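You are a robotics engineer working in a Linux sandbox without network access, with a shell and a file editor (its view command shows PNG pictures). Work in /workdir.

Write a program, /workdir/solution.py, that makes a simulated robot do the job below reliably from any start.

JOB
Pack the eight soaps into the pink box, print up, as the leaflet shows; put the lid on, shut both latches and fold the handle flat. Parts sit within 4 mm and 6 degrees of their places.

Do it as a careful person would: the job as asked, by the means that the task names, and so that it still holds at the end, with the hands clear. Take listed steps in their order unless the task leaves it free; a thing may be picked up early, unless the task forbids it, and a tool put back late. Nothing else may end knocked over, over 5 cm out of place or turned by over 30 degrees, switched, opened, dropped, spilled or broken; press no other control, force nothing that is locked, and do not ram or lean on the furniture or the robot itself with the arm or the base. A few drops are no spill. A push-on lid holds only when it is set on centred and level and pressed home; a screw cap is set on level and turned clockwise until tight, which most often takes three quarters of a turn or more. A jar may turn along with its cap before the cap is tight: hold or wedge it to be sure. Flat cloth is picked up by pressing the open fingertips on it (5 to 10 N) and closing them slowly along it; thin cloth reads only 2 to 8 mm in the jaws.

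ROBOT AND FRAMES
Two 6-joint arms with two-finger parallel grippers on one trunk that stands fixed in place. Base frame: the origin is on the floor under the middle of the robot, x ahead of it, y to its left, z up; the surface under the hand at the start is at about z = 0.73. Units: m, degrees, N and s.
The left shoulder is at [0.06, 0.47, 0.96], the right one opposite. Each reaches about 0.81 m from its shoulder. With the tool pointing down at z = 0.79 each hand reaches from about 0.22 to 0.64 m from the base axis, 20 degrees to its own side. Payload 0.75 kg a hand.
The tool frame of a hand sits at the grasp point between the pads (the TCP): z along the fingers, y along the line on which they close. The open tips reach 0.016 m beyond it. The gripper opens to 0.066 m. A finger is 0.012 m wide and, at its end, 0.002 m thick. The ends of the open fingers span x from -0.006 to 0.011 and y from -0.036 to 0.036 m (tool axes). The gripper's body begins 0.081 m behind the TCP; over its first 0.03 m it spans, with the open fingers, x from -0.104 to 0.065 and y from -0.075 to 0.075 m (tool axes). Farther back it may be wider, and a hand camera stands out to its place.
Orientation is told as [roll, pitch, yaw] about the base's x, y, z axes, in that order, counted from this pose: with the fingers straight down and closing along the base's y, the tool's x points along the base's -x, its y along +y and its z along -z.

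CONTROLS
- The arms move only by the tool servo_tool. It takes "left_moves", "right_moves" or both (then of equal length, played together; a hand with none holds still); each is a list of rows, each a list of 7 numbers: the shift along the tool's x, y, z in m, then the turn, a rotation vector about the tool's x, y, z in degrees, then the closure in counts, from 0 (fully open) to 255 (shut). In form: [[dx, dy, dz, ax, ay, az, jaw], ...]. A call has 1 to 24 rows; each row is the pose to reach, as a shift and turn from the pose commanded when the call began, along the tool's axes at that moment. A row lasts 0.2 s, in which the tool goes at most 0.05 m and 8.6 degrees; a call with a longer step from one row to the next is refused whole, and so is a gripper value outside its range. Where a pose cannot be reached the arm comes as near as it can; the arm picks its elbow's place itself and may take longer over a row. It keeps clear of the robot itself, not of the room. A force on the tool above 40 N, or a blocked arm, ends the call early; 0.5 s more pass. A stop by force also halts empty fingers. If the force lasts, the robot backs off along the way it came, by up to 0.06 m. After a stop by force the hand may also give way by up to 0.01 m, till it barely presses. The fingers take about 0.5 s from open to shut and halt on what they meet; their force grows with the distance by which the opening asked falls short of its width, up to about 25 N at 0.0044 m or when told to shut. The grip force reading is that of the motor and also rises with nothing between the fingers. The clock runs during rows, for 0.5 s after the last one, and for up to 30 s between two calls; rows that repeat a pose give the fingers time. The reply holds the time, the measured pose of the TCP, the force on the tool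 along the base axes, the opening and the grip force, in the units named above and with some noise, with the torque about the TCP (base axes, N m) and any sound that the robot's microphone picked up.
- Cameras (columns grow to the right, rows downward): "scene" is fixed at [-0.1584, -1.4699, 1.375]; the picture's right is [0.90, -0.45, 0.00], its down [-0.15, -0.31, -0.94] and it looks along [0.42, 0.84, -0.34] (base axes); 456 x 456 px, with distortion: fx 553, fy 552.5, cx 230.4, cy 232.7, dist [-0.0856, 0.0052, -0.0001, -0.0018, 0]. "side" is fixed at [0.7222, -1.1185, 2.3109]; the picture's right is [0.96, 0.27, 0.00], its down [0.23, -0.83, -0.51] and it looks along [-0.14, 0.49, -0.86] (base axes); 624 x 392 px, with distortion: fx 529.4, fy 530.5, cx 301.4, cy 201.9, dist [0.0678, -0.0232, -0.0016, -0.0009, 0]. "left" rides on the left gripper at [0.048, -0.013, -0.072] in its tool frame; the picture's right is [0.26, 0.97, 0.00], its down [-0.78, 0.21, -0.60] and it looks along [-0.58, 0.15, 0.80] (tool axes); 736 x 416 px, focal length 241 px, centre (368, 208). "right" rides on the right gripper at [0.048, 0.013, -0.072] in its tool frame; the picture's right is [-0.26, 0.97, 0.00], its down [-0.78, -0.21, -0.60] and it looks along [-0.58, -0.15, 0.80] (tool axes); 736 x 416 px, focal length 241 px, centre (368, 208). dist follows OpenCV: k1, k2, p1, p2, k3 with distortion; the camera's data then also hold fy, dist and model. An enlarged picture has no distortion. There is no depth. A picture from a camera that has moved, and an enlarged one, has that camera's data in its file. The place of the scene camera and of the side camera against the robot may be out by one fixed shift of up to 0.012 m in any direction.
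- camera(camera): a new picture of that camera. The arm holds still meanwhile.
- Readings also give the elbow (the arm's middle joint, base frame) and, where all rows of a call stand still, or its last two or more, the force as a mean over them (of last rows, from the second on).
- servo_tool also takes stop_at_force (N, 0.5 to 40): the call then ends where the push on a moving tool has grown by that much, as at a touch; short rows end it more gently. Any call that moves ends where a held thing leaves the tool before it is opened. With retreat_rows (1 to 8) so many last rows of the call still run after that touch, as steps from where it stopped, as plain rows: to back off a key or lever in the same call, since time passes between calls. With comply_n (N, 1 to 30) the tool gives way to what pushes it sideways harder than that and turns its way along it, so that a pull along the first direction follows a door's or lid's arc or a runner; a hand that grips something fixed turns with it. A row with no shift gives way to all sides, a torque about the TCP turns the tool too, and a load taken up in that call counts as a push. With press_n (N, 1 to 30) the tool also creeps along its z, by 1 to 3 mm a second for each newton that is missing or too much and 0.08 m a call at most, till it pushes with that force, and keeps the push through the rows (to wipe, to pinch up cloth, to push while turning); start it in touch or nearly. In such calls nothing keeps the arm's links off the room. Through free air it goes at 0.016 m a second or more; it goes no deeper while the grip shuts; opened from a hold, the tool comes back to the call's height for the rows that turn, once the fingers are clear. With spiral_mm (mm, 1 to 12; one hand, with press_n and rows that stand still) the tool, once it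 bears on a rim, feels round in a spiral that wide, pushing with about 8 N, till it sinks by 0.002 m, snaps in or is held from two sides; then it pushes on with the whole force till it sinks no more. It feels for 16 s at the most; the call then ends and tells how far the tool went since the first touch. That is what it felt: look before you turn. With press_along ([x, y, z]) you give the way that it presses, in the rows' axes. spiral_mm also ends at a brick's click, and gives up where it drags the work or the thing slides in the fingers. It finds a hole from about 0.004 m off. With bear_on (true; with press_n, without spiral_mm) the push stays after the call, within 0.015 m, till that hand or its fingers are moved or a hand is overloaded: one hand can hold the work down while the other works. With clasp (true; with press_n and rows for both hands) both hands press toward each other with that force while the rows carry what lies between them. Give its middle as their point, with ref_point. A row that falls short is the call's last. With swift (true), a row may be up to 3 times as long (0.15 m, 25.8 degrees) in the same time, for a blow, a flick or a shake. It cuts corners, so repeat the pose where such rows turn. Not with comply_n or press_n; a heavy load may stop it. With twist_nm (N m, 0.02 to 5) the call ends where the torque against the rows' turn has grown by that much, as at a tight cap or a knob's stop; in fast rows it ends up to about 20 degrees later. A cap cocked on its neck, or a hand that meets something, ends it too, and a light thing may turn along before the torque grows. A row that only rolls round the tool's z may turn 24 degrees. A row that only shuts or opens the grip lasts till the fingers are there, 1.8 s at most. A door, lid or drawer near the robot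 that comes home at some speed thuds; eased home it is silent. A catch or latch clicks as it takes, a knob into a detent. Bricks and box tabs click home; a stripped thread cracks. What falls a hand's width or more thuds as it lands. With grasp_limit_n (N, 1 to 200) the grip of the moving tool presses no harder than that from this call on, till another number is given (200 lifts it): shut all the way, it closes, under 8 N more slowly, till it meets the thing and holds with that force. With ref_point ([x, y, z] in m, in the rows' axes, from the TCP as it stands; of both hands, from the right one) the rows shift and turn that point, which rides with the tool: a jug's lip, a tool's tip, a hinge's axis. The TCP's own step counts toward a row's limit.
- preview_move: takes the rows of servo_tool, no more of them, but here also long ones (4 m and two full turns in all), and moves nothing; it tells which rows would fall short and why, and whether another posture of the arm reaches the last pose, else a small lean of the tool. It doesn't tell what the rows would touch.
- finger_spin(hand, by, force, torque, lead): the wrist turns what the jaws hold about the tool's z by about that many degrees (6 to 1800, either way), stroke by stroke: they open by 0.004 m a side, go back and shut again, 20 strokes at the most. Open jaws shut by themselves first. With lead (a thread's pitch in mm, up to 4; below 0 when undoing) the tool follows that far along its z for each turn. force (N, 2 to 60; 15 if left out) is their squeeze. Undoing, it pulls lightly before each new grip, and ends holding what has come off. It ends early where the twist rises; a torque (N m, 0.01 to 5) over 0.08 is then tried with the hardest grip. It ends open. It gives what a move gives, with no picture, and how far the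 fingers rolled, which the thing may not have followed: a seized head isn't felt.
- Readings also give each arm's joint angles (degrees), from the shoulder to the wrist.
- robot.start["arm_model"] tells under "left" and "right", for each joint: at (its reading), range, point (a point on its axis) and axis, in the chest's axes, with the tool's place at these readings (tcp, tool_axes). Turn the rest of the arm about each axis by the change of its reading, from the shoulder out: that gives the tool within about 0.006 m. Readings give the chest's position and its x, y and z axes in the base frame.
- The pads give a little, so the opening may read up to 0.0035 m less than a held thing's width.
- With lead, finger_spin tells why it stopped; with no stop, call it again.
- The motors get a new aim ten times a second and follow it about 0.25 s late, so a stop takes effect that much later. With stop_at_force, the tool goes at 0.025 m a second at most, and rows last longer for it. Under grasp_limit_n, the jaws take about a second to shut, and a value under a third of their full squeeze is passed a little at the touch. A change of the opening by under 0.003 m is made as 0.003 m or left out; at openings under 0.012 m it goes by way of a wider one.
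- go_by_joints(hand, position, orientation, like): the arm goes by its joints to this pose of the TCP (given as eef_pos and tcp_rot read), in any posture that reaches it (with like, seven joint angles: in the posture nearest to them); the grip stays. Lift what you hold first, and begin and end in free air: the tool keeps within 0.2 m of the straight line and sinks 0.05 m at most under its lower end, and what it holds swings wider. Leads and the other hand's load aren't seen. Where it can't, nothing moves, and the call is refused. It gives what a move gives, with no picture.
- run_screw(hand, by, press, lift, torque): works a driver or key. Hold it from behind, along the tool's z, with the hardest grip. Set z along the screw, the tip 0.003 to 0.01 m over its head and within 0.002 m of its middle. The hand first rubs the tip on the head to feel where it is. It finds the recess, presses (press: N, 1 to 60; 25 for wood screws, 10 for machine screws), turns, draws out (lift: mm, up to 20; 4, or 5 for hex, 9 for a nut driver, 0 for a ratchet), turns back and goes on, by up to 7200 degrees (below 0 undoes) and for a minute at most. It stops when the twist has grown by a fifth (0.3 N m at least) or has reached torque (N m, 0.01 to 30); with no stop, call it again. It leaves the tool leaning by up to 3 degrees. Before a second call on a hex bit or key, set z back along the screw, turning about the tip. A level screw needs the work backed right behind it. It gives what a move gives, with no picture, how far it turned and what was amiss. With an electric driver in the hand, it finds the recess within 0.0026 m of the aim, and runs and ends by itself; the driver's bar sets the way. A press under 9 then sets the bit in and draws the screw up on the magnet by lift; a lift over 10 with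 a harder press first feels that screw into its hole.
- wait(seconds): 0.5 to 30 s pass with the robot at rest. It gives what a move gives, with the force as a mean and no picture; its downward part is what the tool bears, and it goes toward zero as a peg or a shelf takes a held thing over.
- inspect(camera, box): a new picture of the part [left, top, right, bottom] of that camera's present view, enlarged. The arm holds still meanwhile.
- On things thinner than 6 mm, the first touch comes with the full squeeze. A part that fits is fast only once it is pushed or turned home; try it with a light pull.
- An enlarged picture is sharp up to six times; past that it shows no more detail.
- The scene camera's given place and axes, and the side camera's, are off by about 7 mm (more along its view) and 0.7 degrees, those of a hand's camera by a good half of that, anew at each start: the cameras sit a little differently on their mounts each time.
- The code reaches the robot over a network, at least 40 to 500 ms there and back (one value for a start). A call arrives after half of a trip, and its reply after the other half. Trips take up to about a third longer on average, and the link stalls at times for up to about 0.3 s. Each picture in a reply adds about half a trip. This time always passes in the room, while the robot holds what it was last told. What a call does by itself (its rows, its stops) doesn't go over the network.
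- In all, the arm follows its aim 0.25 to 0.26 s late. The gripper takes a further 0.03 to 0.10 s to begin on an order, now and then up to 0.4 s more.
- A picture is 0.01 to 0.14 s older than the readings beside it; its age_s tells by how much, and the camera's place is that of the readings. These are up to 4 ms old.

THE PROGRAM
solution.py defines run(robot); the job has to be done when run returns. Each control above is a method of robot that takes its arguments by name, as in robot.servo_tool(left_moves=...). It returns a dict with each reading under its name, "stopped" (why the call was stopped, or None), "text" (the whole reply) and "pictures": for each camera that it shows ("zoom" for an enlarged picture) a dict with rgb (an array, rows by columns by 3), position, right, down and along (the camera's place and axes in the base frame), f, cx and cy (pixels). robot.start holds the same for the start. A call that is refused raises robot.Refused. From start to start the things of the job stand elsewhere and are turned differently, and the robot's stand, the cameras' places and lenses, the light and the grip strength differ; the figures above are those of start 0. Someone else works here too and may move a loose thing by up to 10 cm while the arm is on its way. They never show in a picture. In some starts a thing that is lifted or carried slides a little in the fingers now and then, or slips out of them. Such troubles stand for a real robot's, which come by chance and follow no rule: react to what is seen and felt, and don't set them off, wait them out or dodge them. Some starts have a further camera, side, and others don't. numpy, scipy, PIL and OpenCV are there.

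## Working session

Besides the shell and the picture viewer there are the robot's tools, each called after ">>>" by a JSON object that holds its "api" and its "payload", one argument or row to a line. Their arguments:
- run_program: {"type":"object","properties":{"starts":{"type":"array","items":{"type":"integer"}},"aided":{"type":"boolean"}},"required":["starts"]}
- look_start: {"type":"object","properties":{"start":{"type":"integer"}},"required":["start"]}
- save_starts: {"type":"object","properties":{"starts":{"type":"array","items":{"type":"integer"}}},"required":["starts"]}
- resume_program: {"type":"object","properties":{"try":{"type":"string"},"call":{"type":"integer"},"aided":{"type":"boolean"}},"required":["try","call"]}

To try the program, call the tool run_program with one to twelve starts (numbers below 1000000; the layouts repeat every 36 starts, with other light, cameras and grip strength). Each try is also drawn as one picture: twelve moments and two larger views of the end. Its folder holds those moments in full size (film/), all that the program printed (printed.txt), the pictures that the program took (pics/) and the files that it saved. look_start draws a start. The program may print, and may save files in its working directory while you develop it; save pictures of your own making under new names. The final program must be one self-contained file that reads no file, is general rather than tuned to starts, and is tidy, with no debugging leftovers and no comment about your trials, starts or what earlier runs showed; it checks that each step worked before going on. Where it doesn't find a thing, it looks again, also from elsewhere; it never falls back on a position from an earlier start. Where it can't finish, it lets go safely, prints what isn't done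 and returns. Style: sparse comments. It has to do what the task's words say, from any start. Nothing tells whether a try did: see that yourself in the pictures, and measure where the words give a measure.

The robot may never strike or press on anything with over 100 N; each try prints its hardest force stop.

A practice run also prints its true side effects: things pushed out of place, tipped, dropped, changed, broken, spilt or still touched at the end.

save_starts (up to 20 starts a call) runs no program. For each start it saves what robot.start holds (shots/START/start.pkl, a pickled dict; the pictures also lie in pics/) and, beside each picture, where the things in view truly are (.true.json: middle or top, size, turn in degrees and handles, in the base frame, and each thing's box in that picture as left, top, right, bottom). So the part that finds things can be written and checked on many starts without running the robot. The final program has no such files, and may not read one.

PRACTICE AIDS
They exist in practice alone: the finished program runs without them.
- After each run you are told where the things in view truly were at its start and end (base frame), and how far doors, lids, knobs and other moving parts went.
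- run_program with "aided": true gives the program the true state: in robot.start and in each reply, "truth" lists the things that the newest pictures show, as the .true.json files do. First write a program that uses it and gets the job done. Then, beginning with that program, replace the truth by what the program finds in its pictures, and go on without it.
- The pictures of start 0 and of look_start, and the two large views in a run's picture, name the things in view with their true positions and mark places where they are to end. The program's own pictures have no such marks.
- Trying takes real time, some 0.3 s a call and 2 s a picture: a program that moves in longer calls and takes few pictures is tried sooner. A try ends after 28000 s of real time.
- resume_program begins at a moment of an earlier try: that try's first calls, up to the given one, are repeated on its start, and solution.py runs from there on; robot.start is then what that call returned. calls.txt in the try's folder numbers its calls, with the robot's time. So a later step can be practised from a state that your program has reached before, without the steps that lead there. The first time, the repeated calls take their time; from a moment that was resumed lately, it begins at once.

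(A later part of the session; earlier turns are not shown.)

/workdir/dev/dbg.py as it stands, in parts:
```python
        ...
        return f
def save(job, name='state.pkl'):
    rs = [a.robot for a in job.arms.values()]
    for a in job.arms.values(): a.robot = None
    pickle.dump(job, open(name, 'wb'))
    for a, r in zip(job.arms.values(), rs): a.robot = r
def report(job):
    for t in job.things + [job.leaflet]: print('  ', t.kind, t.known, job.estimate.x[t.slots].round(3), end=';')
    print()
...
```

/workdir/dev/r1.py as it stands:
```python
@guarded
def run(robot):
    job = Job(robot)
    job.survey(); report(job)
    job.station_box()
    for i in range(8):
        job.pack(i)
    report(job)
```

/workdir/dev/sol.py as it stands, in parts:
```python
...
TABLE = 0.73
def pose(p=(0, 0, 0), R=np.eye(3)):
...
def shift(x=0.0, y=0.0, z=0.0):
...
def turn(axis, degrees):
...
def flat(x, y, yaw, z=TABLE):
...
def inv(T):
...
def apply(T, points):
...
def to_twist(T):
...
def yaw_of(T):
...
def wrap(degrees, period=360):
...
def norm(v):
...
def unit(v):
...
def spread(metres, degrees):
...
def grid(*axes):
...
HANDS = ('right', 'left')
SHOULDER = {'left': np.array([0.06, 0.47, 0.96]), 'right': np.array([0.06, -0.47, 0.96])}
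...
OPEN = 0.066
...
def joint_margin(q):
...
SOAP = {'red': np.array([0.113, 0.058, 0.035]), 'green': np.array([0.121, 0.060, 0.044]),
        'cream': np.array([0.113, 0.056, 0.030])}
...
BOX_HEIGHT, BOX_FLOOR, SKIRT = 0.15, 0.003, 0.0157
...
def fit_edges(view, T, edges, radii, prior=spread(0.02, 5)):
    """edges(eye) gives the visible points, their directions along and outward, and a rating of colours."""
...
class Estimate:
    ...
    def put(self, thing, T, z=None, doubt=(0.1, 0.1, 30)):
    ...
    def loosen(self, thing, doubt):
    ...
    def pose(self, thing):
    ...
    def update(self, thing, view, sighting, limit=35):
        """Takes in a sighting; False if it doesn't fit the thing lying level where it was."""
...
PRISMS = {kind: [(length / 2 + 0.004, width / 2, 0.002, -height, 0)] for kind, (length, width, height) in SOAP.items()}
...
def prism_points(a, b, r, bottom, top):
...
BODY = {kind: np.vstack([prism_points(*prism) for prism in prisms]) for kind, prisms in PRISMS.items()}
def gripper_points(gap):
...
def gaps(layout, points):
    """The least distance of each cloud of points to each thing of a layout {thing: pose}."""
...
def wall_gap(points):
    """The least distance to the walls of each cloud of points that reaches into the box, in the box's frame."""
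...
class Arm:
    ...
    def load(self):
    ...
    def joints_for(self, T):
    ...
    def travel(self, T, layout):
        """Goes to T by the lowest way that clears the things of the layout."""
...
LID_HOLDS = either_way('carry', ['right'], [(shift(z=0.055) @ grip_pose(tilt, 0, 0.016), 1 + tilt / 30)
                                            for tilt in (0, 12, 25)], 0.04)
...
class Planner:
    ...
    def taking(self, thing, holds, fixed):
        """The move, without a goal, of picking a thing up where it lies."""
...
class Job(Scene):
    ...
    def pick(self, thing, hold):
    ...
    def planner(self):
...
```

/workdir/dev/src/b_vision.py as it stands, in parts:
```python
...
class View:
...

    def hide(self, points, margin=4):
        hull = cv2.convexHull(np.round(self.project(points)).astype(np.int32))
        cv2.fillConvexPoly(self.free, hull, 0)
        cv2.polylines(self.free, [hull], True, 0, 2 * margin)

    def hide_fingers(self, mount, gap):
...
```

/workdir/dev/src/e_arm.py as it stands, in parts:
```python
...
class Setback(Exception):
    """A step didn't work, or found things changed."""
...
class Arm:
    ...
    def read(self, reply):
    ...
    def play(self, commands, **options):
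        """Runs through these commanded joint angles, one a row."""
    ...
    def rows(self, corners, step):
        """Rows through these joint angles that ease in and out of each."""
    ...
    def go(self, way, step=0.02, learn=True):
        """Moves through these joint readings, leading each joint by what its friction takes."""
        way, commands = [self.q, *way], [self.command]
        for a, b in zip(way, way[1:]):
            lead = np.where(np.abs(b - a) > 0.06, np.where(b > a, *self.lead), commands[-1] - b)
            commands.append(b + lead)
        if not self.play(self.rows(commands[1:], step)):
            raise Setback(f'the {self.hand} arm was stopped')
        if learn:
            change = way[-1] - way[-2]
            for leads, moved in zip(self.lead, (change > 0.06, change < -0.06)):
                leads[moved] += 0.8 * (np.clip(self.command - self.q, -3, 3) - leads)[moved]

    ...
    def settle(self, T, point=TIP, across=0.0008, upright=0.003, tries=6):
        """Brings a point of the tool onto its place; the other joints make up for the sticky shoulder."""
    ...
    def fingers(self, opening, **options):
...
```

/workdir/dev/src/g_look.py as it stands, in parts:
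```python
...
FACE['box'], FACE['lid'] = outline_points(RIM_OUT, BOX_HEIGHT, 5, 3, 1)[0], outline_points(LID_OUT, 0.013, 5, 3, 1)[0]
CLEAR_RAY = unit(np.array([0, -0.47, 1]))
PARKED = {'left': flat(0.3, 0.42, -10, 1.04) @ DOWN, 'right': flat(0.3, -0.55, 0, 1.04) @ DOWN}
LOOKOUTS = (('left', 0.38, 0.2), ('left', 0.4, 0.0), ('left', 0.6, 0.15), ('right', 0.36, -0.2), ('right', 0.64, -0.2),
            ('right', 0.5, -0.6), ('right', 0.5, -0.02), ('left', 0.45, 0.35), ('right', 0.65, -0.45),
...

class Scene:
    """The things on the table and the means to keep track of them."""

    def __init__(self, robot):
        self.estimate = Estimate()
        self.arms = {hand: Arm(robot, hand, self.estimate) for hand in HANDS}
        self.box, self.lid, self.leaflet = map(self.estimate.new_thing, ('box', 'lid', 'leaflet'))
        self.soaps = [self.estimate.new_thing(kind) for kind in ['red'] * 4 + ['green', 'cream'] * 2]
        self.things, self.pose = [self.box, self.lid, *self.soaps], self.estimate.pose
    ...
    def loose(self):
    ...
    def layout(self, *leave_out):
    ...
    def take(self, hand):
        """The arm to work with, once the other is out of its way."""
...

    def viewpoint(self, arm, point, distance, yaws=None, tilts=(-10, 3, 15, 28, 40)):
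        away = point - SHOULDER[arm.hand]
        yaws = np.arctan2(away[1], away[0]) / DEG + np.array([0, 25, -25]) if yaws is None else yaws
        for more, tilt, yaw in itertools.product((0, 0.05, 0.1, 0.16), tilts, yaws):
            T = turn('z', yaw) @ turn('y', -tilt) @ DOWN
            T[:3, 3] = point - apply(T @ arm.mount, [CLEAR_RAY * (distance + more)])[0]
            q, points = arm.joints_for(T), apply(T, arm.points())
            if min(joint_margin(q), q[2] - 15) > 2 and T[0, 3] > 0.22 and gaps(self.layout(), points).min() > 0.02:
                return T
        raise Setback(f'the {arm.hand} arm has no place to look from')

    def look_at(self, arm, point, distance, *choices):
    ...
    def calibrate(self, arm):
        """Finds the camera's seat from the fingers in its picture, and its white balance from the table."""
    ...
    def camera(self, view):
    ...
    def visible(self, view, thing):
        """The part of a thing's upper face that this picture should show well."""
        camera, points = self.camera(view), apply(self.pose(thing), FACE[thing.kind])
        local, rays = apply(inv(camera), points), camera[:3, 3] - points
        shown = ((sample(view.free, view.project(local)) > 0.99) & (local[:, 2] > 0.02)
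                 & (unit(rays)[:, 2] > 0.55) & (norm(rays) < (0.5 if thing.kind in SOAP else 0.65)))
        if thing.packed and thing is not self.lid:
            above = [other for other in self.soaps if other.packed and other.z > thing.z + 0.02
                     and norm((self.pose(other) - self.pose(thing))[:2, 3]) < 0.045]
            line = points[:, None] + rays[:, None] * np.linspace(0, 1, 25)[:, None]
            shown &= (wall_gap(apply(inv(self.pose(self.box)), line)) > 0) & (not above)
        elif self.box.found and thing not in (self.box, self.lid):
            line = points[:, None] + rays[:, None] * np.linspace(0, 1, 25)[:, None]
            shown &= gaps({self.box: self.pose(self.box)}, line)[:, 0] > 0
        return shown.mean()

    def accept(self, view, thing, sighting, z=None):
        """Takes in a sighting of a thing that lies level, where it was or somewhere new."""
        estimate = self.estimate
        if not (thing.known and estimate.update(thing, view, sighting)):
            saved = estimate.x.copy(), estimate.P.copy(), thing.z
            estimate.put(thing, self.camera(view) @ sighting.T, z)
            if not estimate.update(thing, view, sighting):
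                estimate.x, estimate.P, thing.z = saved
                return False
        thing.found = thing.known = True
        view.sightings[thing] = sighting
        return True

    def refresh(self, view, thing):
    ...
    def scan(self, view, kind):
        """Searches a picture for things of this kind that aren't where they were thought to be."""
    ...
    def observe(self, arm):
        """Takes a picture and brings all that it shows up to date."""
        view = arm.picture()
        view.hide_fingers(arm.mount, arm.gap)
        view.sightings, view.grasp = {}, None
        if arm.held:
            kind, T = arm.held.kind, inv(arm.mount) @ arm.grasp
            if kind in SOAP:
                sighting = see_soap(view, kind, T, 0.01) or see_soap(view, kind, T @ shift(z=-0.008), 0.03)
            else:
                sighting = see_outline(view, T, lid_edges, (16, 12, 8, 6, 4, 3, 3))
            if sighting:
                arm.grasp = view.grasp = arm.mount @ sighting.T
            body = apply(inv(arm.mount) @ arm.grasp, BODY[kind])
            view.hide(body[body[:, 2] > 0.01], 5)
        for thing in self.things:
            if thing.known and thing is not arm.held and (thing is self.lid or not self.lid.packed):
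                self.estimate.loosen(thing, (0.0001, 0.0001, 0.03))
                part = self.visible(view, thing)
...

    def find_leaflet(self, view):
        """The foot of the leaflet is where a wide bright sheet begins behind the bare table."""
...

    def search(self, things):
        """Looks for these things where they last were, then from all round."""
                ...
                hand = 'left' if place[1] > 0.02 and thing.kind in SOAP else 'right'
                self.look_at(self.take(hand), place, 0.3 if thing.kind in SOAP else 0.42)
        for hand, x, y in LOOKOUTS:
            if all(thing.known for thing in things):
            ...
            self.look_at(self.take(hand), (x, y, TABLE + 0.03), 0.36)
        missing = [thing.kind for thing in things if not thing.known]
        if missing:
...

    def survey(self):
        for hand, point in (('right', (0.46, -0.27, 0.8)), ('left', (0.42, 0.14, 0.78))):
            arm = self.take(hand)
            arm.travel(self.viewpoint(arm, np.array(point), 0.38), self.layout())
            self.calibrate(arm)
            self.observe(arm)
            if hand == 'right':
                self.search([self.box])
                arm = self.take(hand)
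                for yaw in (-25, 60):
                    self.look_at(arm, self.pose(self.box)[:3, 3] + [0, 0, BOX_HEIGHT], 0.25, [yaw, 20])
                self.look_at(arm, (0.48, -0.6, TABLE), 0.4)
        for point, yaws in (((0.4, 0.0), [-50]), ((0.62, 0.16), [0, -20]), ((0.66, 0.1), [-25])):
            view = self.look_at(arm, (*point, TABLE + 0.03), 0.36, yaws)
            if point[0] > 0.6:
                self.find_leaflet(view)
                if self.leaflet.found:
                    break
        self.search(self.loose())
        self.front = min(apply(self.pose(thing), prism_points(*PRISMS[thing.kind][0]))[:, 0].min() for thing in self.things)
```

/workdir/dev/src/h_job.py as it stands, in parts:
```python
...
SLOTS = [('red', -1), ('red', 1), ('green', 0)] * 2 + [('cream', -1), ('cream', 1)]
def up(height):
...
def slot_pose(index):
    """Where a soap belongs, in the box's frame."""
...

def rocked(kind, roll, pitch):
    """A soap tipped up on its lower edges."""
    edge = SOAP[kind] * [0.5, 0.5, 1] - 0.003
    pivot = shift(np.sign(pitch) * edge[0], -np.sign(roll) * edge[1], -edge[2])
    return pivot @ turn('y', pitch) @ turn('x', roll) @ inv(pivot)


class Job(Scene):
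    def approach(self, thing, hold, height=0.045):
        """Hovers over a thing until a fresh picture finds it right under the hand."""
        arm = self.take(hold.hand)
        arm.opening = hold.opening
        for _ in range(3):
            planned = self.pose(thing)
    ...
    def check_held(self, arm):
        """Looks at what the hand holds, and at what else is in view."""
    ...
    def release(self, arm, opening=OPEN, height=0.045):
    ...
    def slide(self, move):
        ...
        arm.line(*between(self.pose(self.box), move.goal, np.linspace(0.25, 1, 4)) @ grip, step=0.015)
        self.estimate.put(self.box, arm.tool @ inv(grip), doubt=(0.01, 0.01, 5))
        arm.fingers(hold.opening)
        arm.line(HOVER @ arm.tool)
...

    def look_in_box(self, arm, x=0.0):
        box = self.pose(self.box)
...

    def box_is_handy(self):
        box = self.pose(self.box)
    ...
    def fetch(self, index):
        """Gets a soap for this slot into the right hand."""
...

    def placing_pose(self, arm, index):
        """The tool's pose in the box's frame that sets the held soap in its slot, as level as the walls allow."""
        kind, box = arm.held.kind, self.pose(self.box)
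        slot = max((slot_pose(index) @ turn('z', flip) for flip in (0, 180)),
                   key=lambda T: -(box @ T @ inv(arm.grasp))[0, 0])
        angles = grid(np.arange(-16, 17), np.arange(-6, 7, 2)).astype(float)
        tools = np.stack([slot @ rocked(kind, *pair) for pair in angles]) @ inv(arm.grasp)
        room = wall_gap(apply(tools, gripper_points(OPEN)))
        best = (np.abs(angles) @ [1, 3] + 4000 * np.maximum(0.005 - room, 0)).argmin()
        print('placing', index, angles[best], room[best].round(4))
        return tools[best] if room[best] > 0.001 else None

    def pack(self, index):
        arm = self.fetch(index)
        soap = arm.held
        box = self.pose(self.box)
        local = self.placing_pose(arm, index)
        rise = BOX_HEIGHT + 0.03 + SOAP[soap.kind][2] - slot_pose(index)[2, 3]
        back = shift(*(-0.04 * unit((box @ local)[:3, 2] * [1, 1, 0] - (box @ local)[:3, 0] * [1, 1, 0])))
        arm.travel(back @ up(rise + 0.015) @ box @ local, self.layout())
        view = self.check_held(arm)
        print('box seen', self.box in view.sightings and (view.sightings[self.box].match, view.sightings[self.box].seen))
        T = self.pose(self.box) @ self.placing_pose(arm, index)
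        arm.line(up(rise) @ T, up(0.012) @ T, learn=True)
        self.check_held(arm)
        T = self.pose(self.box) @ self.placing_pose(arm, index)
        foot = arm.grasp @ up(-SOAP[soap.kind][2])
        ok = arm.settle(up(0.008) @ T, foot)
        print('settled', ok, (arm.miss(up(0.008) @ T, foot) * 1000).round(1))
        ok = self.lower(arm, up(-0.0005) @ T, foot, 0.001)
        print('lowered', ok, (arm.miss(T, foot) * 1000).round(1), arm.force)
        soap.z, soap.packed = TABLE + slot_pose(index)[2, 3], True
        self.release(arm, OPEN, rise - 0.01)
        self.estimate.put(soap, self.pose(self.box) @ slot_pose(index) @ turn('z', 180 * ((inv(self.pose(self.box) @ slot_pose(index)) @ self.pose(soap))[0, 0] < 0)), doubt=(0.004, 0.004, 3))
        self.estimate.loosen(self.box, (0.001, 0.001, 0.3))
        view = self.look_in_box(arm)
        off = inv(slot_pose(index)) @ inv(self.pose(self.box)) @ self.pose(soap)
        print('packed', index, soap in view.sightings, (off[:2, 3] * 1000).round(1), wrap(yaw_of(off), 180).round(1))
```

```bash
cd /workdir && python - <<'E'
p='dev/src/e_arm.py'; s=open(p).read()
s=s.replace("""        if not self.play(self.rows(commands[1:], step)):""","""        if not self.play(self.rows(commands[1:], step) + commands[-1:]):""")
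open(p,'w').write(s)

p='dev/src/g_look.py'; s=open(p).read()
s=s.replace("""    def viewpoint(self, arm, point, distance, yaws=None, tilts=(-10, 3, 15, 28, 40)):""",
"""    def viewpoint(self, arm, point, distance, yaws=None, tilts=(-10, 3, 15, 28, 40), ray=CLEAR_RAY):""")
s=s.replace("[CLEAR_RAY * (distance + more)]","[unit(np.array(ray)) * (distance + more)]")
s=s.replace("CLEAR_RAY = unit(np.array([0, -0.47, 1]))","CLEAR_RAY = (0, -0.47, 1)")
s=s.replace("""        elif self.box.found and thing not in (self.box, self.lid):
            line = points[:, None] + rays[:, None] * np.linspace(0, 1, 25)[:, None]
            shown &= gaps({self.box: self.pose(self.box)}, line)[:, 0] > 0
""","")
s=s.replace("""        estimate = self.estimate
        if not (thing.known and estimate.update(thing, view, sighting)):
            saved = estimate.x.copy(), estimate.P.copy(), thing.z
            estimate.put(thing, self.camera(view) @ sighting.T, z)
            if not estimate.update(thing, view, sighting):
                estimate.x, estimate.P, thing.z = saved
                return False
""","""        estimate, before = self.estimate, self.pose(thing)
        if not (thing.known and estimate.update(thing, view, sighting)):
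            saved = estimate.x.copy(), estimate.P.copy(), thing.z
            estimate.put(thing, self.camera(view) @ sighting.T, z)
            if not estimate.update(thing, view, sighting):
                estimate.x, estimate.P, thing.z = saved
                return False
            if thing is self.box:
                self.box_moved(before)
""")
s=s.replace("""    def accept(self, view""","""    def box_moved(self, before):
        \"\"\"Moves what is packed along with the box, whose two ends look alike.\"\"\"
        if (inv(before) @ self.pose(self.box))[0, 0] < 0:
            self.estimate.x[self.box.slots[2]] += 180
        for thing in self.things:
            if thing.packed:
                self.estimate.put(thing, self.pose(self.box) @ inv(before) @ self.pose(thing), doubt=(0.005, 0.005, 2))

    def accept(self, view""")
old=s[s.index("        for thing in self.things:\n            if thing.known and thing is not arm.held"):s.index("    def find_leaflet")]
new='''        self.check(view, [self.lid] if self.lid.packed else [self.box], arm.held)
        if not self.lid.packed:
            self.check(view, [soap for soap in self.soaps if soap.packed and self.box.known], arm.held)
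            if self.box.known:
                view.hide(apply(inv(self.camera(view)) @ self.pose(self.box), BODY['box']), 2)
            self.check(view, [thing for thing in self.loose() if thing is not self.box], arm.held)
        return view

    def check(self, view, things, held):
        for thing in things:
            if thing.known and thing is not held:
                self.estimate.loosen(thing, (0.0001, 0.0001, 0.03))
                part = self.visible(view, thing)
                if part > LEAST_PART[thing.kind] and not self.refresh(view, thing) and not thing.packed:
                    thing.known = part < (0.6 if thing is self.box else 0.9)
        for kind in dict.fromkeys(thing.kind for thing in things if not thing.known and thing in self.loose()):
            self.scan(view, kind)

'''
s=s.replace(old,new)
s=s.replace("CLEAR_RAY =","LEAST_PART = {'box': 0.2, 'lid': 0.5, 'red': 0.4, 'green': 0.4, 'cream': 0.4}\nCLEAR_RAY =",1)
open(p,'w').write(s)

p='dev/src/b_vision.py'; s=open(p).read()
s=s.replace("""    def hide(self, points, margin=4):
        hull""","""    def hide(self, points, margin=4):
        points = points[points[:, 2] > 0.01]
        if len(points) < 3:
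            return
        hull""")
open(p,'w').write(s)
p='dev/src/g_look.py'; s=open(p).read()
s=s.replace("""            body = apply(inv(arm.mount) @ arm.grasp, BODY[kind])
            view.hide(body[body[:, 2] > 0.01], 5)
""","""            view.hide(apply(inv(arm.mount) @ arm.grasp, BODY[kind]), 5)
""")
open(p,'w').write(s)

p='dev/src/h_job.py'; s=open(p).read()
old=s[s.index("def rocked("):s.index("class Job")]
s=s.replace(old,'''def rocked(kind, roll, pitch):
    """A soap tipped about its middle and raised to stand on its lowest edge."""
    middle = shift(z=-SOAP[kind][2] / 2)
    T = turn('y', pitch) @ turn('x', roll)
    half = SOAP[kind] / 2 - 0.003
    return up(np.abs(T[..., 2, :3]) @ half - half[2]) @ middle @ T @ inv(middle)


''')
old=s[s.index("    def look_in_box"):s.index("    def box_is_handy")]
s=s.replace(old,'''    def look_in_box(self, arm, distance=0.22):
        box = self.pose(self.box)
        yaw = wrap(yaw_of(box) - 90, 180) + 15
        return self.look_at(arm, box[:3, 3] + [0, 0, BOX_HEIGHT], distance, [yaw], (-10, 0, 10, 20), (-0.08, -0.27, 1))

''')
old=s[s.index("    def placing_pose"):]
s=s.replace(old,'''    def placing_pose(self, arm, index):
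        """The tool's pose that sets the held soap in its slot, as level as the walls allow."""
        kind, box = arm.held.kind, self.pose(self.box)
        slot = max((slot_pose(index) @ turn('z', flip) for flip in (0, 180)),
                   key=lambda T: -(box @ T @ inv(arm.grasp))[0, 0])
        angles = grid(np.arange(-18.0, 19), np.arange(-6.0, 7, 2))
        tools = slot @ rocked(kind, *angles.T) @ inv(arm.grasp)
        room = wall_gap(apply(tools, gripper_points(OPEN)))
        best = (np.abs(angles) @ [1, 3] + 4000 * np.maximum(0.0045 - room, 0)).argmin()
        print('placing', index, angles[best], room[best].round(4))
        if room[best] < 0.0005:
            raise Setback(f'the {kind} soap sits badly in the fingers')
        return box @ tools[best]

    def set_in(self, arm, index):
        """Lowers the held soap into its slot and lets go."""
        soap, top = arm.held, TABLE + slot_pose(index)[2, 3]
        T = self.placing_pose(arm, index)
        rise = (arm.tool @ arm.grasp)[2, 3] - top
        arm.line(up(min(rise, TABLE + BOX_HEIGHT + 0.025 + SOAP[soap.kind][2] - top)) @ T, up(0.011) @ T, learn=True)
        for _ in range(3):
            foot = arm.grasp @ up(-SOAP[soap.kind][2] / 2)
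            arm.settle(up(0.003) @ T, foot, 0.0007, 0.002)
            grasp = arm.grasp
            self.check_held(arm)
            if (np.abs(to_twist(inv(grasp) @ arm.grasp)) > spread(0.0008, 1.5)).any():
                T = self.placing_pose(arm, index)
            miss = arm.miss(T, arm.grasp @ up(-SOAP[soap.kind][2] / 2))
            print('settled', (miss * 1000).round(1), arm.force)
            if norm(miss[:2]) < 0.0016 and miss[2] < 0.006:
                break
        else:
            if miss[2] > 0.008:
                raise Setback(f'the {soap.kind} soap does not go down')
        soap.z, soap.packed, self.filled[index] = top, True, soap
        middle = (arm.tool @ arm.grasp @ up(-SOAP[soap.kind][2] / 2))[:2, 3]
        yaw = yaw_of(arm.tool @ arm.grasp)
        self.release(arm, OPEN, TABLE + BOX_HEIGHT + 0.04 - top)
        self.estimate.put(soap, flat(*middle, yaw), doubt=(0.004, 0.004, 3))

    def misfit(self, index):
        """How far a packed soap lies from its slot, in m and degrees."""
        off = inv(self.pose(self.box) @ slot_pose(index)) @ self.pose(self.filled[index])
        return norm(off[:2, 3]), abs(wrap(yaw_of(off), 180))

    def pack(self, index):
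        arm = self.fetch(index)
        view = self.look_in_box(arm, 0.19)
        print('box seen', self.box in view.sightings and (view.sightings[self.box].match, view.sightings[self.box].seen))
        self.set_in(arm, index)
        view = self.look_in_box(arm)
        soap = self.filled[index]
        off = inv(slot_pose(index)) @ inv(self.pose(self.box)) @ self.pose(soap)
        print('PACKED', index, soap in view.sightings, (off[:2, 3] * 1000).round(1), wrap(yaw_of(off), 180).round(1), 'true', true_off(self, index))
''')
s=s.replace("""class Job(Scene):
""","""class Job(Scene):
    def __init__(self, robot):
        super().__init__(robot)
        self.filled = {}

""")
s=s.replace("""        self.estimate.put(self.box, arm.tool @ inv(grip), doubt=(0.01, 0.01, 5))
""","""        before = self.pose(self.box)
        self.estimate.put(self.box, arm.tool @ inv(grip), doubt=(0.01, 0.01, 5))
        self.box_moved(before)
""")
open(p,'w').write(s)

p='dev/dbg.py'; s=open(p).read()
s+='''def true_off(job, index):
    tr = job.arms['right'].robot.truth
    if not tr: return None
    tr = tr if isinstance(tr, list) else tr.get('things', tr)
    mid = lambda t: np.array(t.get('middle') or t.get('top'))
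    yaw = lambda t: [v for k, v in t.items() if 'turn' in k][0]
    try:
        b = [t for t in tr if t['name'] == 'storage box'][0]
        B = flat(*mid(b)[:2], yaw(b)); B = B @ turn('z', 180 * ((inv(B) @ job.pose(job.box))[0, 0] < 0))
        S = B @ slot_pose(index); c = (S @ up(-SOAP[SLOTS[index][0]][2] / 2))[:3, 3]
        s = min((t for t in tr if t['name'] == 'soap pack'), key=lambda t: norm(mid(t) - c))
        return (S[:3, :3].T @ (mid(s) - c) * 1000).round(1), round(wrap(yaw(s) - yaw_of(S), 180), 1)
    except Exception as e: return repr(e)
'''
open(p,'w').write(s)
p='dev/r1.py'; s=open(p).read()
s+="    job.arms['right'].fingers(OPEN); save(job)\n"
open(p,'w').write(s)
E
head -c 600 shots/4/pics/000_scene.true.json; python dev/build.py dev/dbg.py dev/r1.py
```

```text
{"time_s": 0.0, "things": [{"name": "storage box", "centre": [0.468, -0.27, 0.805], "size": [0.322, 0.19, 0.15], "yaw": 104.0, "tilt": 0, "foot_top_z": [0.73, 0.88], "box": [185, 199, 292, 274]}, {"name": "soap pack", "centre": [0.291, 0.196, 0.747], "size": [0.113, 0.058, 0.035], "yaw": -96.0, "tilt": 0, "foot_top_z": [0.73, 0.765], "box": [70, 231, 106, 255]}, {"name": "soap pack", "centre": [0.477, -0.015, 0.747], "size": [0.113, 0.058, 0.035], "yaw": -96.0, "tilt": 0, "foot_top_z": [0.73, 0.765], "box": [154, 219, 189, 244]}, {"name": "soap pack", "centre": [0.586, 0.16, 0.745], "size": [0
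```

```bash
cd /workdir && sed -i "s/mid = lambda t: .*/mid = lambda t: np.array(t['centre'])/; s/yaw = lambda t: .*/yaw = lambda t: t['yaw']/" dev/dbg.py && python dev/build.py dev/dbg.py dev/r1.py
```

```text
(no output)
```

>>> {"api": "run_program", "payload": {
  "starts": [0,1],
  "aided": true
}}

```text
start 0: the program ran to its end; ended at 304 s after 162 calls; force stops 0; side effects: none; picture: runs/012_start0/film.png
truly, at the start (base frame, m): storage box middle [0.607, -0.239, 0.805], turned -43.0 degrees; soap pack middle [0.333, 0.2, 0.747], turned 78.0 degrees; soap pack middle [0.338, 0.059, 0.747], turned -73.0 degrees; soap pack middle [0.643, 0.22, 0.745], turned -110.0 degrees; soap pack middle [0.327, -0.117, 0.752], turned 87.0 degrees; soap pack middle [0.531, 0.225, 0.752], turned -99.0 degrees; soap pack middle [0.461, 0.044, 0.747], turned -79.0 degrees; soap pack middle [0.612, 0.039, 0.747], turned -75.0 degrees; soap pack middle [0.435, 0.21, 0.745], turned -105.0 degrees; soap box lid middle [0.479, -0.554, 0.741], turned -173.0 degrees; pink box left latch middle [0.494, -0.132, 0.841], turned to 168.0 degrees (shut 0.0, open 168.0)
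truly, at the end (base frame, m): storage box middle [0.452, -0.291, 0.805], turned -90.0 degrees; soap pack middle [0.452, -0.365, 0.75], turned 0.0 degrees; soap pack middle [0.454, -0.219, 0.75], turned -179.0 degrees; soap pack middle [0.643, 0.22, 0.745], turned -110.0 degrees; soap pack middle [0.327, -0.117, 0.752], turned 87.0 degrees; soap pack middle [0.367, 0.018, 0.752], turned 89.0 degrees; soap pack middle [0.461, 0.044, 0.747], turned -79.0 degrees; soap pack middle [0.612, 0.039, 0.747], turned -75.0 degrees; soap pack middle [0.435, 0.21, 0.745], turned -105.0 degrees; soap box lid middle [0.479, -0.554, 0.741], turned -173.0 degrees
truly, parts that move: pink box left latch turns from 0 (shut) to 168 (open) degrees: 168 at the start, 168 to 168 on the way, 168 at the end; pink box right latch turns from 0 (shut) to 168 (open) degrees: 168 at the start, 168 to 168 on the way, 168 at the end; soap lid carry handle turns from 0 (shut) to 90 (open) degrees: 90 at the start, 90 to 90 on the way, 90 at the end
51];   cream True [   0.436    0.219 -105.182];   green True [  0.532   0.235 -98.771];   cream True [   0.644    0.23  -109.787];   leaflet False [0.736 0.197 2.   ];
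move box slide right [ 0.611 -0.229] [ 0.46 -0.28] -90.0
   [57] r sees b1.00  
   [66] r sees b0.91 l1.00 r0.94 r0.98  
   [69] r sees r0.96 r0.96  
   [79] r sees   tip in red [-15.5   0.  -13.1] [  0.9 -14.5 179.7]
   [82] r sees b0.82 r0.93  tip in red [-15.3  -0.  -13.1] [  0.9 -14.1 179.6]
box seen (np.float64(0.8222222222222222), np.float64(0.3))
placing 0 [-11.   0.] 0.0055
   [90] r sees   tip in red [-15.4   0.  -13.1] [  0.7 -14.3 179.6]
settled [2.  0.8 2.7] [-0.6 -0.5 -0.6]
   [92] r sees   tip in red [-15.4   0.  -13.1] [  0.7 -14.3 179.6]
settled [0.2 0.5 1.8] [-0.2 -0.8 -0.5]
   [96] r sees b0.93 r0.83 r0.93  
PACKED 0 True [2.  2.1] 1.0 true (array([ 2. ,  1. , -0.5]), np.float64(1.0))
move red carry left [0.334 0.206] [0.334 0.046] 79.0
   [99] l sees r0.89  
   [109] l sees   tip in red [ -1.1  -0.  -17.2] [-0.3 -0.1  0.4]
   [111] l sees   tip in red [ -1.1  -0.  -17.2] [-0.3 -0.1  0.4]
   [119] r sees r0.93 r0.96  
   [125] r sees   tip in red [ 16.1   0.2 -14.1] [  0.2 -13.7   0.2]
   [128] r sees b0.81 r0.93  tip in red [ 16.1   0.2 -14.1] [  0.1 -13.8   0.2]
box seen (np.float64(0.8125), np.float64(0.32))
placing 1 [-12.   0.] 0.0044
   [133] r sees   tip in red [ 15.9   0.3 -14. ] [  0.4 -13.5   0.2]
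settled [ 0.4 -0.1  3.2] [-0.1  0.6 -0.3]
   [137] r sees b0.92 r0.83 r0.82 r0.92  
PACKED 1 True [-0.1 -2.8] 0.2 true (array([ 0. , -3. , -0.5]), np.float64(0.0))
move green carry left [0.531 0.232] [0.33 0.06] 90.0
   [140] l sees c0.90 g0.88 c0.96  
   [151] l sees c0.96  tip in green [ -0.5  -0.5 -17.2] [-1.1  0.4 -0.1]
   [154] l sees r0.97  tip in green [ -0.5  -0.4 -17.3] [-0.3  0.6 -0. ]
   [162] r sees r0.94 g0.95  
Traceback (most recent call last):
  File "solution.py", line 1604, in run
    try: f(Spy(robot))
         ~^^^^^^^^^^^^
  File "solution.py", line 1629, in run
    job.pack(i)
    ~~~~~~~~^^^
  File "solution.py", line 1562, in pack
    arm = self.fetch(index)
  File "solution.py", line 1512, in fetch
    return self.pick(move.thing, move.hold)
           ~~~~~~~~~^^^^^^^^^^^^^^^^^^^^^^^
  File "solution.py", line 1395, in pick
    arm, T = self.approach(thing, hold)
             ~~~~~~~~~~~~~^^^^^^^^^^^^^
  File "solution.py", line 1376, in approach
    raise Setback(f'the {thing.kind} lies elsewhere')
<run_path>.Setback: the green lies elsewhere

start 1: the program ran to its end; ended at 89 s after 54 calls; force stops 0; side effects: none; picture: runs/012_start1/film.png
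truly, at the start (base frame, m): storage box middle [0.397, -0.231, 0.805], turned -15.0 degrees; soap pack middle [0.33, 0.398, 0.747], turned -90.0 degrees; soap pack middle [0.486, -0.017, 0.747], turned -3.0 degrees; soap pack middle [0.407, 0.126, 0.745], turned 19.0 degrees; soap pack middle [0.236, 0.127, 0.752], turned -96.0 degrees; soap pack middle [0.479, 0.287, 0.752], turned -58.0 degrees; soap pack middle [0.289, 0.005, 0.747], turned 15.0 degrees; soap pack middle [0.535, 0.09, 0.747], turned -91.0 degrees; soap pack middle [0.343, 0.263, 0.745], turned -90.0 degrees; soap box lid middle [0.448, -0.586, 0.741], turned 68.0 degrees; pink box left latch middle [0.247, -0.191, 0.841], turned to 168.0 degrees (shut 0.0, open 168.0); leaflet middle [0.689, 0.275, 0.863], turned -94.0 degrees
truly, at the end (base frame, m): storage box middle [0.397, -0.231, 0.805], turned -15.0 degrees; soap pack middle [0.33, 0.398, 0.747], turned -90.0 degrees; soap pack middle [0.486, -0.017, 0.747], turned -3.0 degrees; soap pack middle [0.407, 0.126, 0.745], turned 19.0 degrees; soap pack middle [0.236, 0.127, 0.752], turned -96.0 degrees; soap pack middle [0.479, 0.287, 0.752], turned -58.0 degrees; soap pack middle [0.289, 0.005, 0.747], turned 15.0 degrees; soap pack middle [0.535, 0.09, 0.747], turned -91.0 degrees; soap pack middle [0.343, 0.263, 0.745], turned -90.0 degrees; soap box lid middle [0.448, -0.586, 0.741], turned 68.0 degrees; pink box left latch middle [0.247, -0.191, 0.841], turned to 168.0 degrees (shut 0.0, open 168.0); soap lid carry handle middle [0.448, -0.586, 0.773], turned to 90.0 degrees (shut 0.0, open 90.0)
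truly, parts that move: pink box left latch turns from 0 (shut) to 168 (open) degrees: 168 at the start, 168 to 168 on the way, 168 at the end; soap lid carry handle turns from 0 (shut) to 90 (open) degrees: 90 at the start, 90 to 90 on the way, 90 at the end
   [7] r sees b0.94 l0.95 c0.92  
   [9] r sees b0.93  
   [12] r sees b0.85 r0.89 r0.91  
   [14] r sees l1.00  
   [21] l sees r0.91 r0.88 c0.90 g0.96  
   [23] l sees r0.85 r0.89 g0.94 c0.91  
   [25] l sees r0.96 g0.98  
   [27] l sees r0.89 r0.85 g0.94 c0.96  
   [29] l sees r0.85 r0.90 c0.92  
   [31] l sees r0.94 r0.90  
   [34] r sees b0.86 r0.89 r0.92  
   [36] r sees r0.93  
   [38] r sees l1.00  
   [41] r sees b0.67 r0.91 r0.88 c0.94 c0.61  
   [44] l sees g0.91 c0.85  
   [47] r sees   
   [49] r sees l0.98  
   [51] r sees l1.00  
   [54] l sees b0.96 r0.89 r0.95 c0.89 r0.80  
Traceback (most recent call last):
  File "solution.py", line 1604, in run
    try: f(Spy(robot))
         ~^^^^^^^^^^^^
  File "solution.py", line 1626, in run
    job.survey(); report(job)
    ~~~~~~~~~~^^
  File "solution.py", line 1322, in survey
    self.search(self.loose())
    ~~~~~~~~~~~^^^^^^^^^^^^^^
  File "solution.py", line 1302, in search
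    raise Setback('not found: ' + ', '.join(missing))
<run_path>.Setback: not found: red, green
```

```bash
cd /workdir && python dev/lg.py 012_start1 3 0.75 21 23 25 27 29 31 44 54 41
```

```text
(no output)
```

View /workdir/pics/m.png

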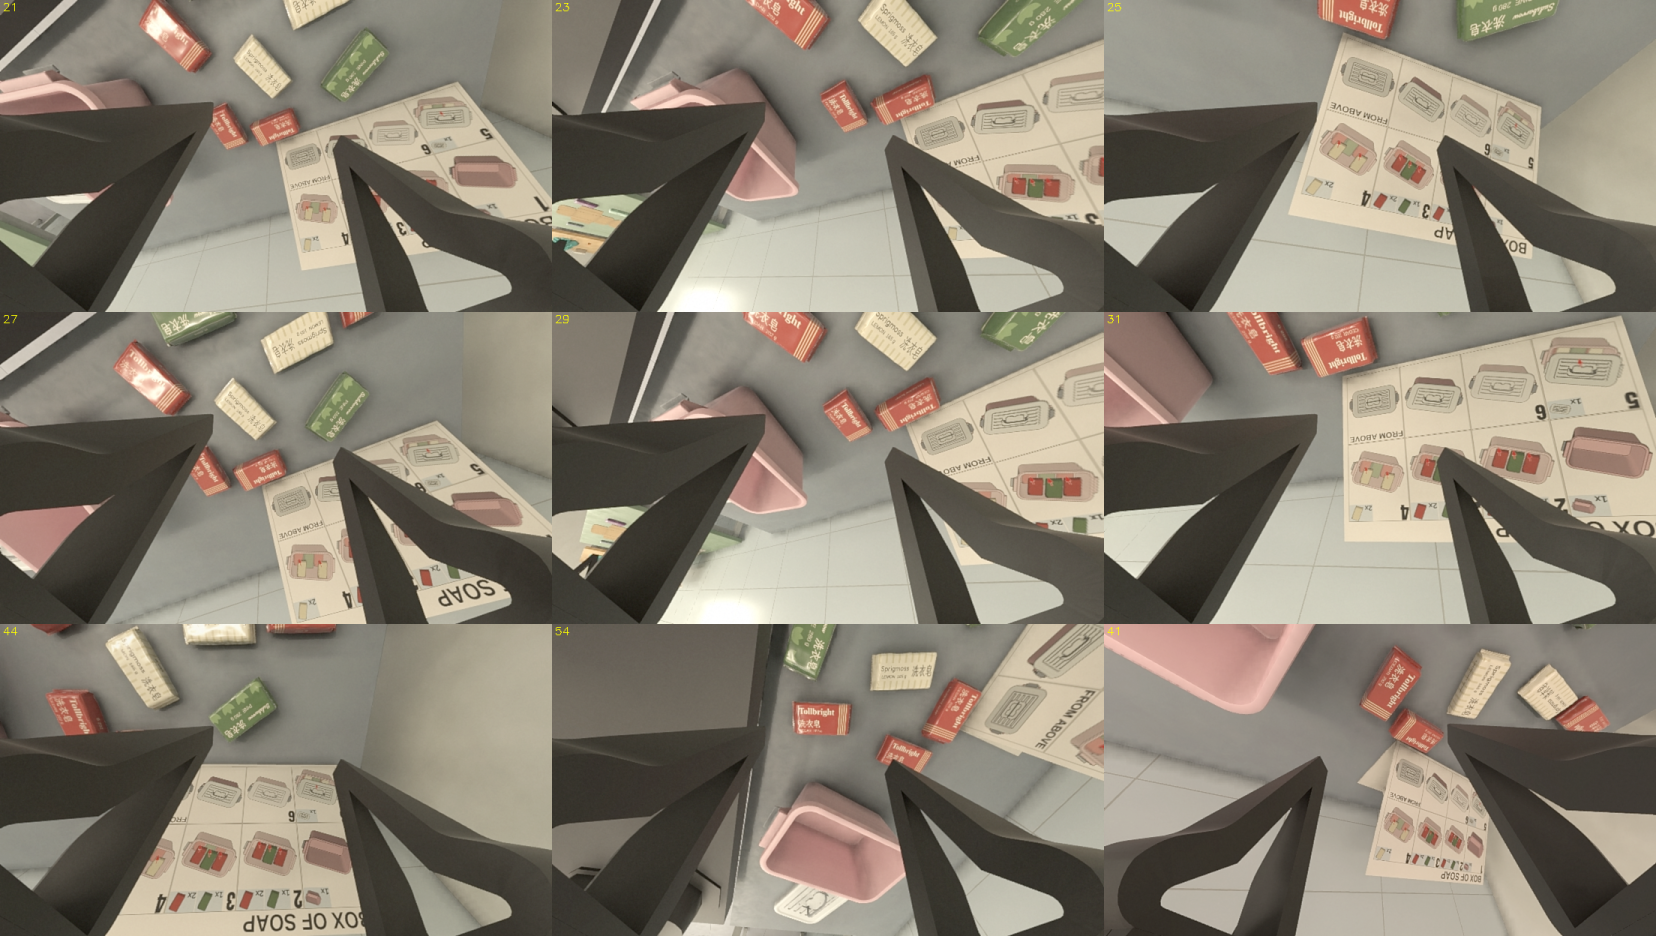

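```bash
cd /workdir && cat layouts.py | head -20; python - <<'E'
import sys; sys.path.insert(0,'dev'); sys.path.insert(0,'.')
from sol import *
import json,glob
for s in range(36):
    th={}
    for f in glob.glob(f'shots/{s}/pics/*.true.json'):
        for t in json.load(open(f))['things']: th[t['name']]=t
    l=th.get('soap box lid'); b=th['storage box']
    if l: print(s,l['centre'][:2],l['yaw'],round(float(norm(np.array(l['centre'][:2])-SHOULDER['right'][:2])),3),end=' | ')
print(); print(th['soap lid carry handle'] if 'soap lid carry handle' in th else th.keys())
E
```

```text
import json,glob,pickle,numpy as np
def truth(s):
    T={}
    for f in sorted(glob.glob(f'shots/{s}/pics/*.true.json')):
        for t in json.load(open(f))['things']:
            T[(t['name'],tuple(t['centre']))]=t
    return list(T.values())
if __name__=='__main__':
  for s in range(36):
    d=pickle.load(open(f'shots/{s}/start.pkl','rb'))
    T=truth(s)
    print('==',s,list(d['pictures']),'scene',d['pictures']['scene']['position'], 'side',d['pictures'].get('side',{}).get('position'))
    for t in T:
        if t['name']!='soap pack': print('  ',t['name'],t['centre'],t.get('size'),t.get('yaw'),{k:v for k,v in t.items() if k not in('name','centre','size','yaw','box','foot_top_z','tilt')} if s<2 else '')
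    print('   soaps',[(t['centre'][0],t['centre'][1],int(t['size'][2]*1000),int(t['yaw'])) + ((t['tilt'],) if t['tilt'] else ()) for t in T if t['name']=='soap pack'])
0 [0.479, -0.554] -173.0 0.427 | 1 [0.448, -0.586] 68.0 0.405 | 2 [0.504, -0.517] 29.0 0.446 | 3 [0.395, -0.603] 82.0 0.36 | 4 [0.467, -0.631] -176.0 0.438 | 5 [0.427, -0.563] 174.0 0.379 | 6 [0.448, -0.571] -18.0 0.401 | 7 [0.47, -0.618] -108.0 0.436 | 8 [0.512, -0.666] 172.0 0.493 | 9 [0.488, -0.667] -51.0 0.471 | 10 [0.531, -0.622] -163.0 0.495 | 11 [0.578, -0.658] -93.0 0.551 | 12 [0.452, -0.669] 139.0 0.44 | 13 [0.483, -0.592] 130.0 0.44 | 14 [0.49, -0.62] 149.0 0.455 | 15 [0.569, -0.6] -36.0 0.525 | 16 [0.476, -0.601] 55.0 0.436 | 17 [0.439, -0.608] -143.0 0.403 | 18 [0.426, -0.55] 159.0 0.375 | 19 [0.62, -0.621] 114.0 0.58 | 20 [0.401, -0.593] 30.0 0.363 | 21 [0.539, -0.634] -12.0 0.506 | 22 [0.452, -0.622] 7.0 0.42 | 23 [0.67, -0.545] 1.0 0.615 | 24 [0.44, -0.6] -151.0 0.402 | 25 [0.494, -0.556] 24.0 0.442 | 26 [0.476, -0.641] -38.0 0.45 | 27 [0.58, -0.54] 91.0 0.525 | 28 [0.549, -0.617] 144.0 0.511 | 29 [0.445, -0.557] 19.0 0.395 | 30 [0.425, -0.579] 8.0 0.381 | 31 [0.492, -0.525] -73.0 0.435 | 32 [0.443, -0.609] 3.0 0.407 | 33 [0.474, -0.691] 147.0 0.469 | 34 [0.536, -0.511] 138.0 0.478 | 35 [0.426, -0.59] -176.0 0.385 | 
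dict_keys(['storage box', 'soap pack', 'soap box lid', 'pink box left latch', 'pink box right latch'])
```

```bash
cd /workdir && python - <<'E'
p='dev/src/g_look.py'; s=open(p).read()
old=s[s.index("LOOKOUTS = "):s.index("class Scene")]
s=s.replace(old,'''SQUARE = {'left': [-15, -35], 'right': [15, 35]}
LOOKOUTS = (('left', 0.27, 0.22), ('left', 0.42, 0.2), ('left', 0.58, 0.2), ('right', 0.3, -0.15), ('right', 0.47, -0.1),
            ('right', 0.64, -0.2), ('right', 0.6, -0.6), ('right', 0.45, -0.65), ('right', 0.3, -0.62))


''')
old=s[s.index("        for hand, x, y in LOOKOUTS:"):s.index("        missing = [")]
s=s.replace(old,'''        for again, (hand, x, y) in itertools.product((False, True), LOOKOUTS):
            if all(thing.known for thing in things):
                return
            self.look_at(self.take(hand), (x + 0.06 * again, y, TABLE + 0.03), 0.36, None if again else SQUARE[hand])
''')
s=s.replace("self.look_at(self.take(hand), place, 0.3 if","self.look_at(self.take(hand), place, 0.34 if")
old=s[s.index("    def survey(self):"):]
s=s.replace(old,'''    def survey(self):
        """Finds everything; seeing things from several postures also tells the arms' errors."""
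        for hand, point in (('right', (0.46, -0.27, 0.8)), ('left', (0.42, 0.14, 0.78))):
            arm = self.take(hand)
            arm.travel(self.viewpoint(arm, np.array(point), 0.38), self.layout())
            self.calibrate(arm)
            self.observe(arm)
            if hand == 'right':
                self.search([self.box])
                arm = self.take(hand)
                for yaw in (-25, 60):
                    self.look_at(arm, self.pose(self.box)[:3, 3] + [0, 0, BOX_HEIGHT], 0.25, [yaw, 20])
                self.look_at(arm, (0.48, -0.6, TABLE), 0.4)
        self.look_at(arm, (0.27, 0.22, TABLE + 0.03), 0.36, SQUARE['left'])
        self.look_at(arm, (0.38, 0.0, TABLE + 0.03), 0.36, [-50])
        for point, yaws in (((0.58, 0.18), [-15, 0]), ((0.66, 0.1), [-25])):
            if not self.leaflet.found:
                self.find_leaflet(self.look_at(arm, (*point, TABLE + 0.03), 0.36, yaws))
        self.search(self.loose())
        self.front = min(apply(self.pose(thing), prism_points(*PRISMS[thing.kind][0]))[:, 0].min() for thing in self.loose())
''')
open(p,'w').write(s)

p='dev/dbg.py'; s=open(p).read()
s+='''def resumed(robot, path=None):
    st = dict(robot.wait(seconds=0.5))
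    if path:
        import sys, types
        class U(pickle.Unpickler):
            def find_class(s, m, n): return globals()[n] if n in ('Job', 'Arm', 'Thing', 'Estimate', 'Scene') else super().find_class(m, n)
        job = Job.__new__(Job); job.__dict__ = U(open(path, 'rb')).load()
        job.pose = job.estimate.pose
        for a in job.arms.values(): a.robot = robot; a.read(st)
        return job
    st['pictures'] = {h: robot.camera(camera=h)['pictures'][h] for h in HANDS}
    robot.start = st
    return Job(robot)
def save(job, name='state.pkl'):
    import sys, types
    m = sys.modules.setdefault(Job.__module__, types.ModuleType(Job.__module__))
    for c in (Job, Arm, Thing, Estimate): setattr(m, c.__name__, c)
    rs = [a.robot for a in job.arms.values()]
    for a in job.arms.values(): a.robot = None; a.reply = None
    pickle.dump({k: v for k, v in job.__dict__.items() if k != 'pose'}, open(name, 'wb'))
    for a, r in zip(job.arms.values(), rs): a.robot = r
    print('saved', name, 'at call', rs[0].n)
'''
s=s.replace(s[s.index("def save(job, name='state.pkl'):"):s.index("def report(job)")],'',1)
open(p,'w').write(s)
E
cat > dev/r2.py <<'E'
@guarded
def run(robot):
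    t0 = time.time()
    job = resumed(robot)
    for s in job.soaps: s.packed = True
    job.survey(); report(job)
    arm = job.take('right'); job.look_in_box(arm)
    save(job, 'surveyed.pkl')
    move = job.planner().taking(job.lid, LID_HOLDS, [job.box])[0]
    job.look_at(arm, job.pose(job.lid)[:3, 3], 0.2, [yaw_of(job.pose(job.lid)) + 90, yaw_of(job.pose(job.lid)) - 90])
    arm = job.pick(job.lid, move.hold)
    print('gap', arm.gap, 'grasp', to_twist(inv(move.hold.grip @ arm.grasp).round(9)) / spread(.001, 1))
    save(job, 'held.pkl')
    def goal():
        return max((job.pose(job.box) @ flat(0, 0, f, 0.1385) @ inv(arm.grasp) for f in (0, 180)), key=lambda T: joint_margin(arm.joints_for(T)))
    T = goal()
    arm.travel(up(0.045) @ T, job.layout())
    job.observe(arm)
    print('grasp', to_twist(inv(move.hold.grip @ arm.grasp).round(9)) / spread(.001, 1))
    T = goal()
    arm.line(up(0.018) @ T, learn=True)
    arm.settle(up(0.016) @ T, arm.grasp)
    print(arm.miss(T, arm.grasp), arm.force)
    for z in (0.008, 0.0, -0.008):
        arm.line(up(z) @ T, step=0.008); print(z, arm.miss(T, arm.grasp), arm.force)
    job.observe(arm)
    job.lid.z, job.lid.packed = TABLE + 0.1385, True
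    job.release(arm, 0.04, 0.06)
    for d in (0.2, 0.26):
        v = job.look_in_box(arm, d)
        s = fit_edges(v, inv(job.camera(v)) @ job.pose(job.lid), lid_edges, (8, 6, 4, 3, 3))
        print(s.match, to_twist(inv(job.pose(job.box)) @ job.camera(v) @ s.T) / spread(.001, 1))
    arm.fingers(OPEN)
    save(job, 'on.pkl')
    print(time.time() - t0)
E
python dev/build.py dev/dbg.py dev/r2.py; tail -4 runs/011_start4/calls.txt
```

```text
353 597.0 s servo_tool
354 598.4 s servo_tool
355 598.9 s camera
356 599.4 s camera
```

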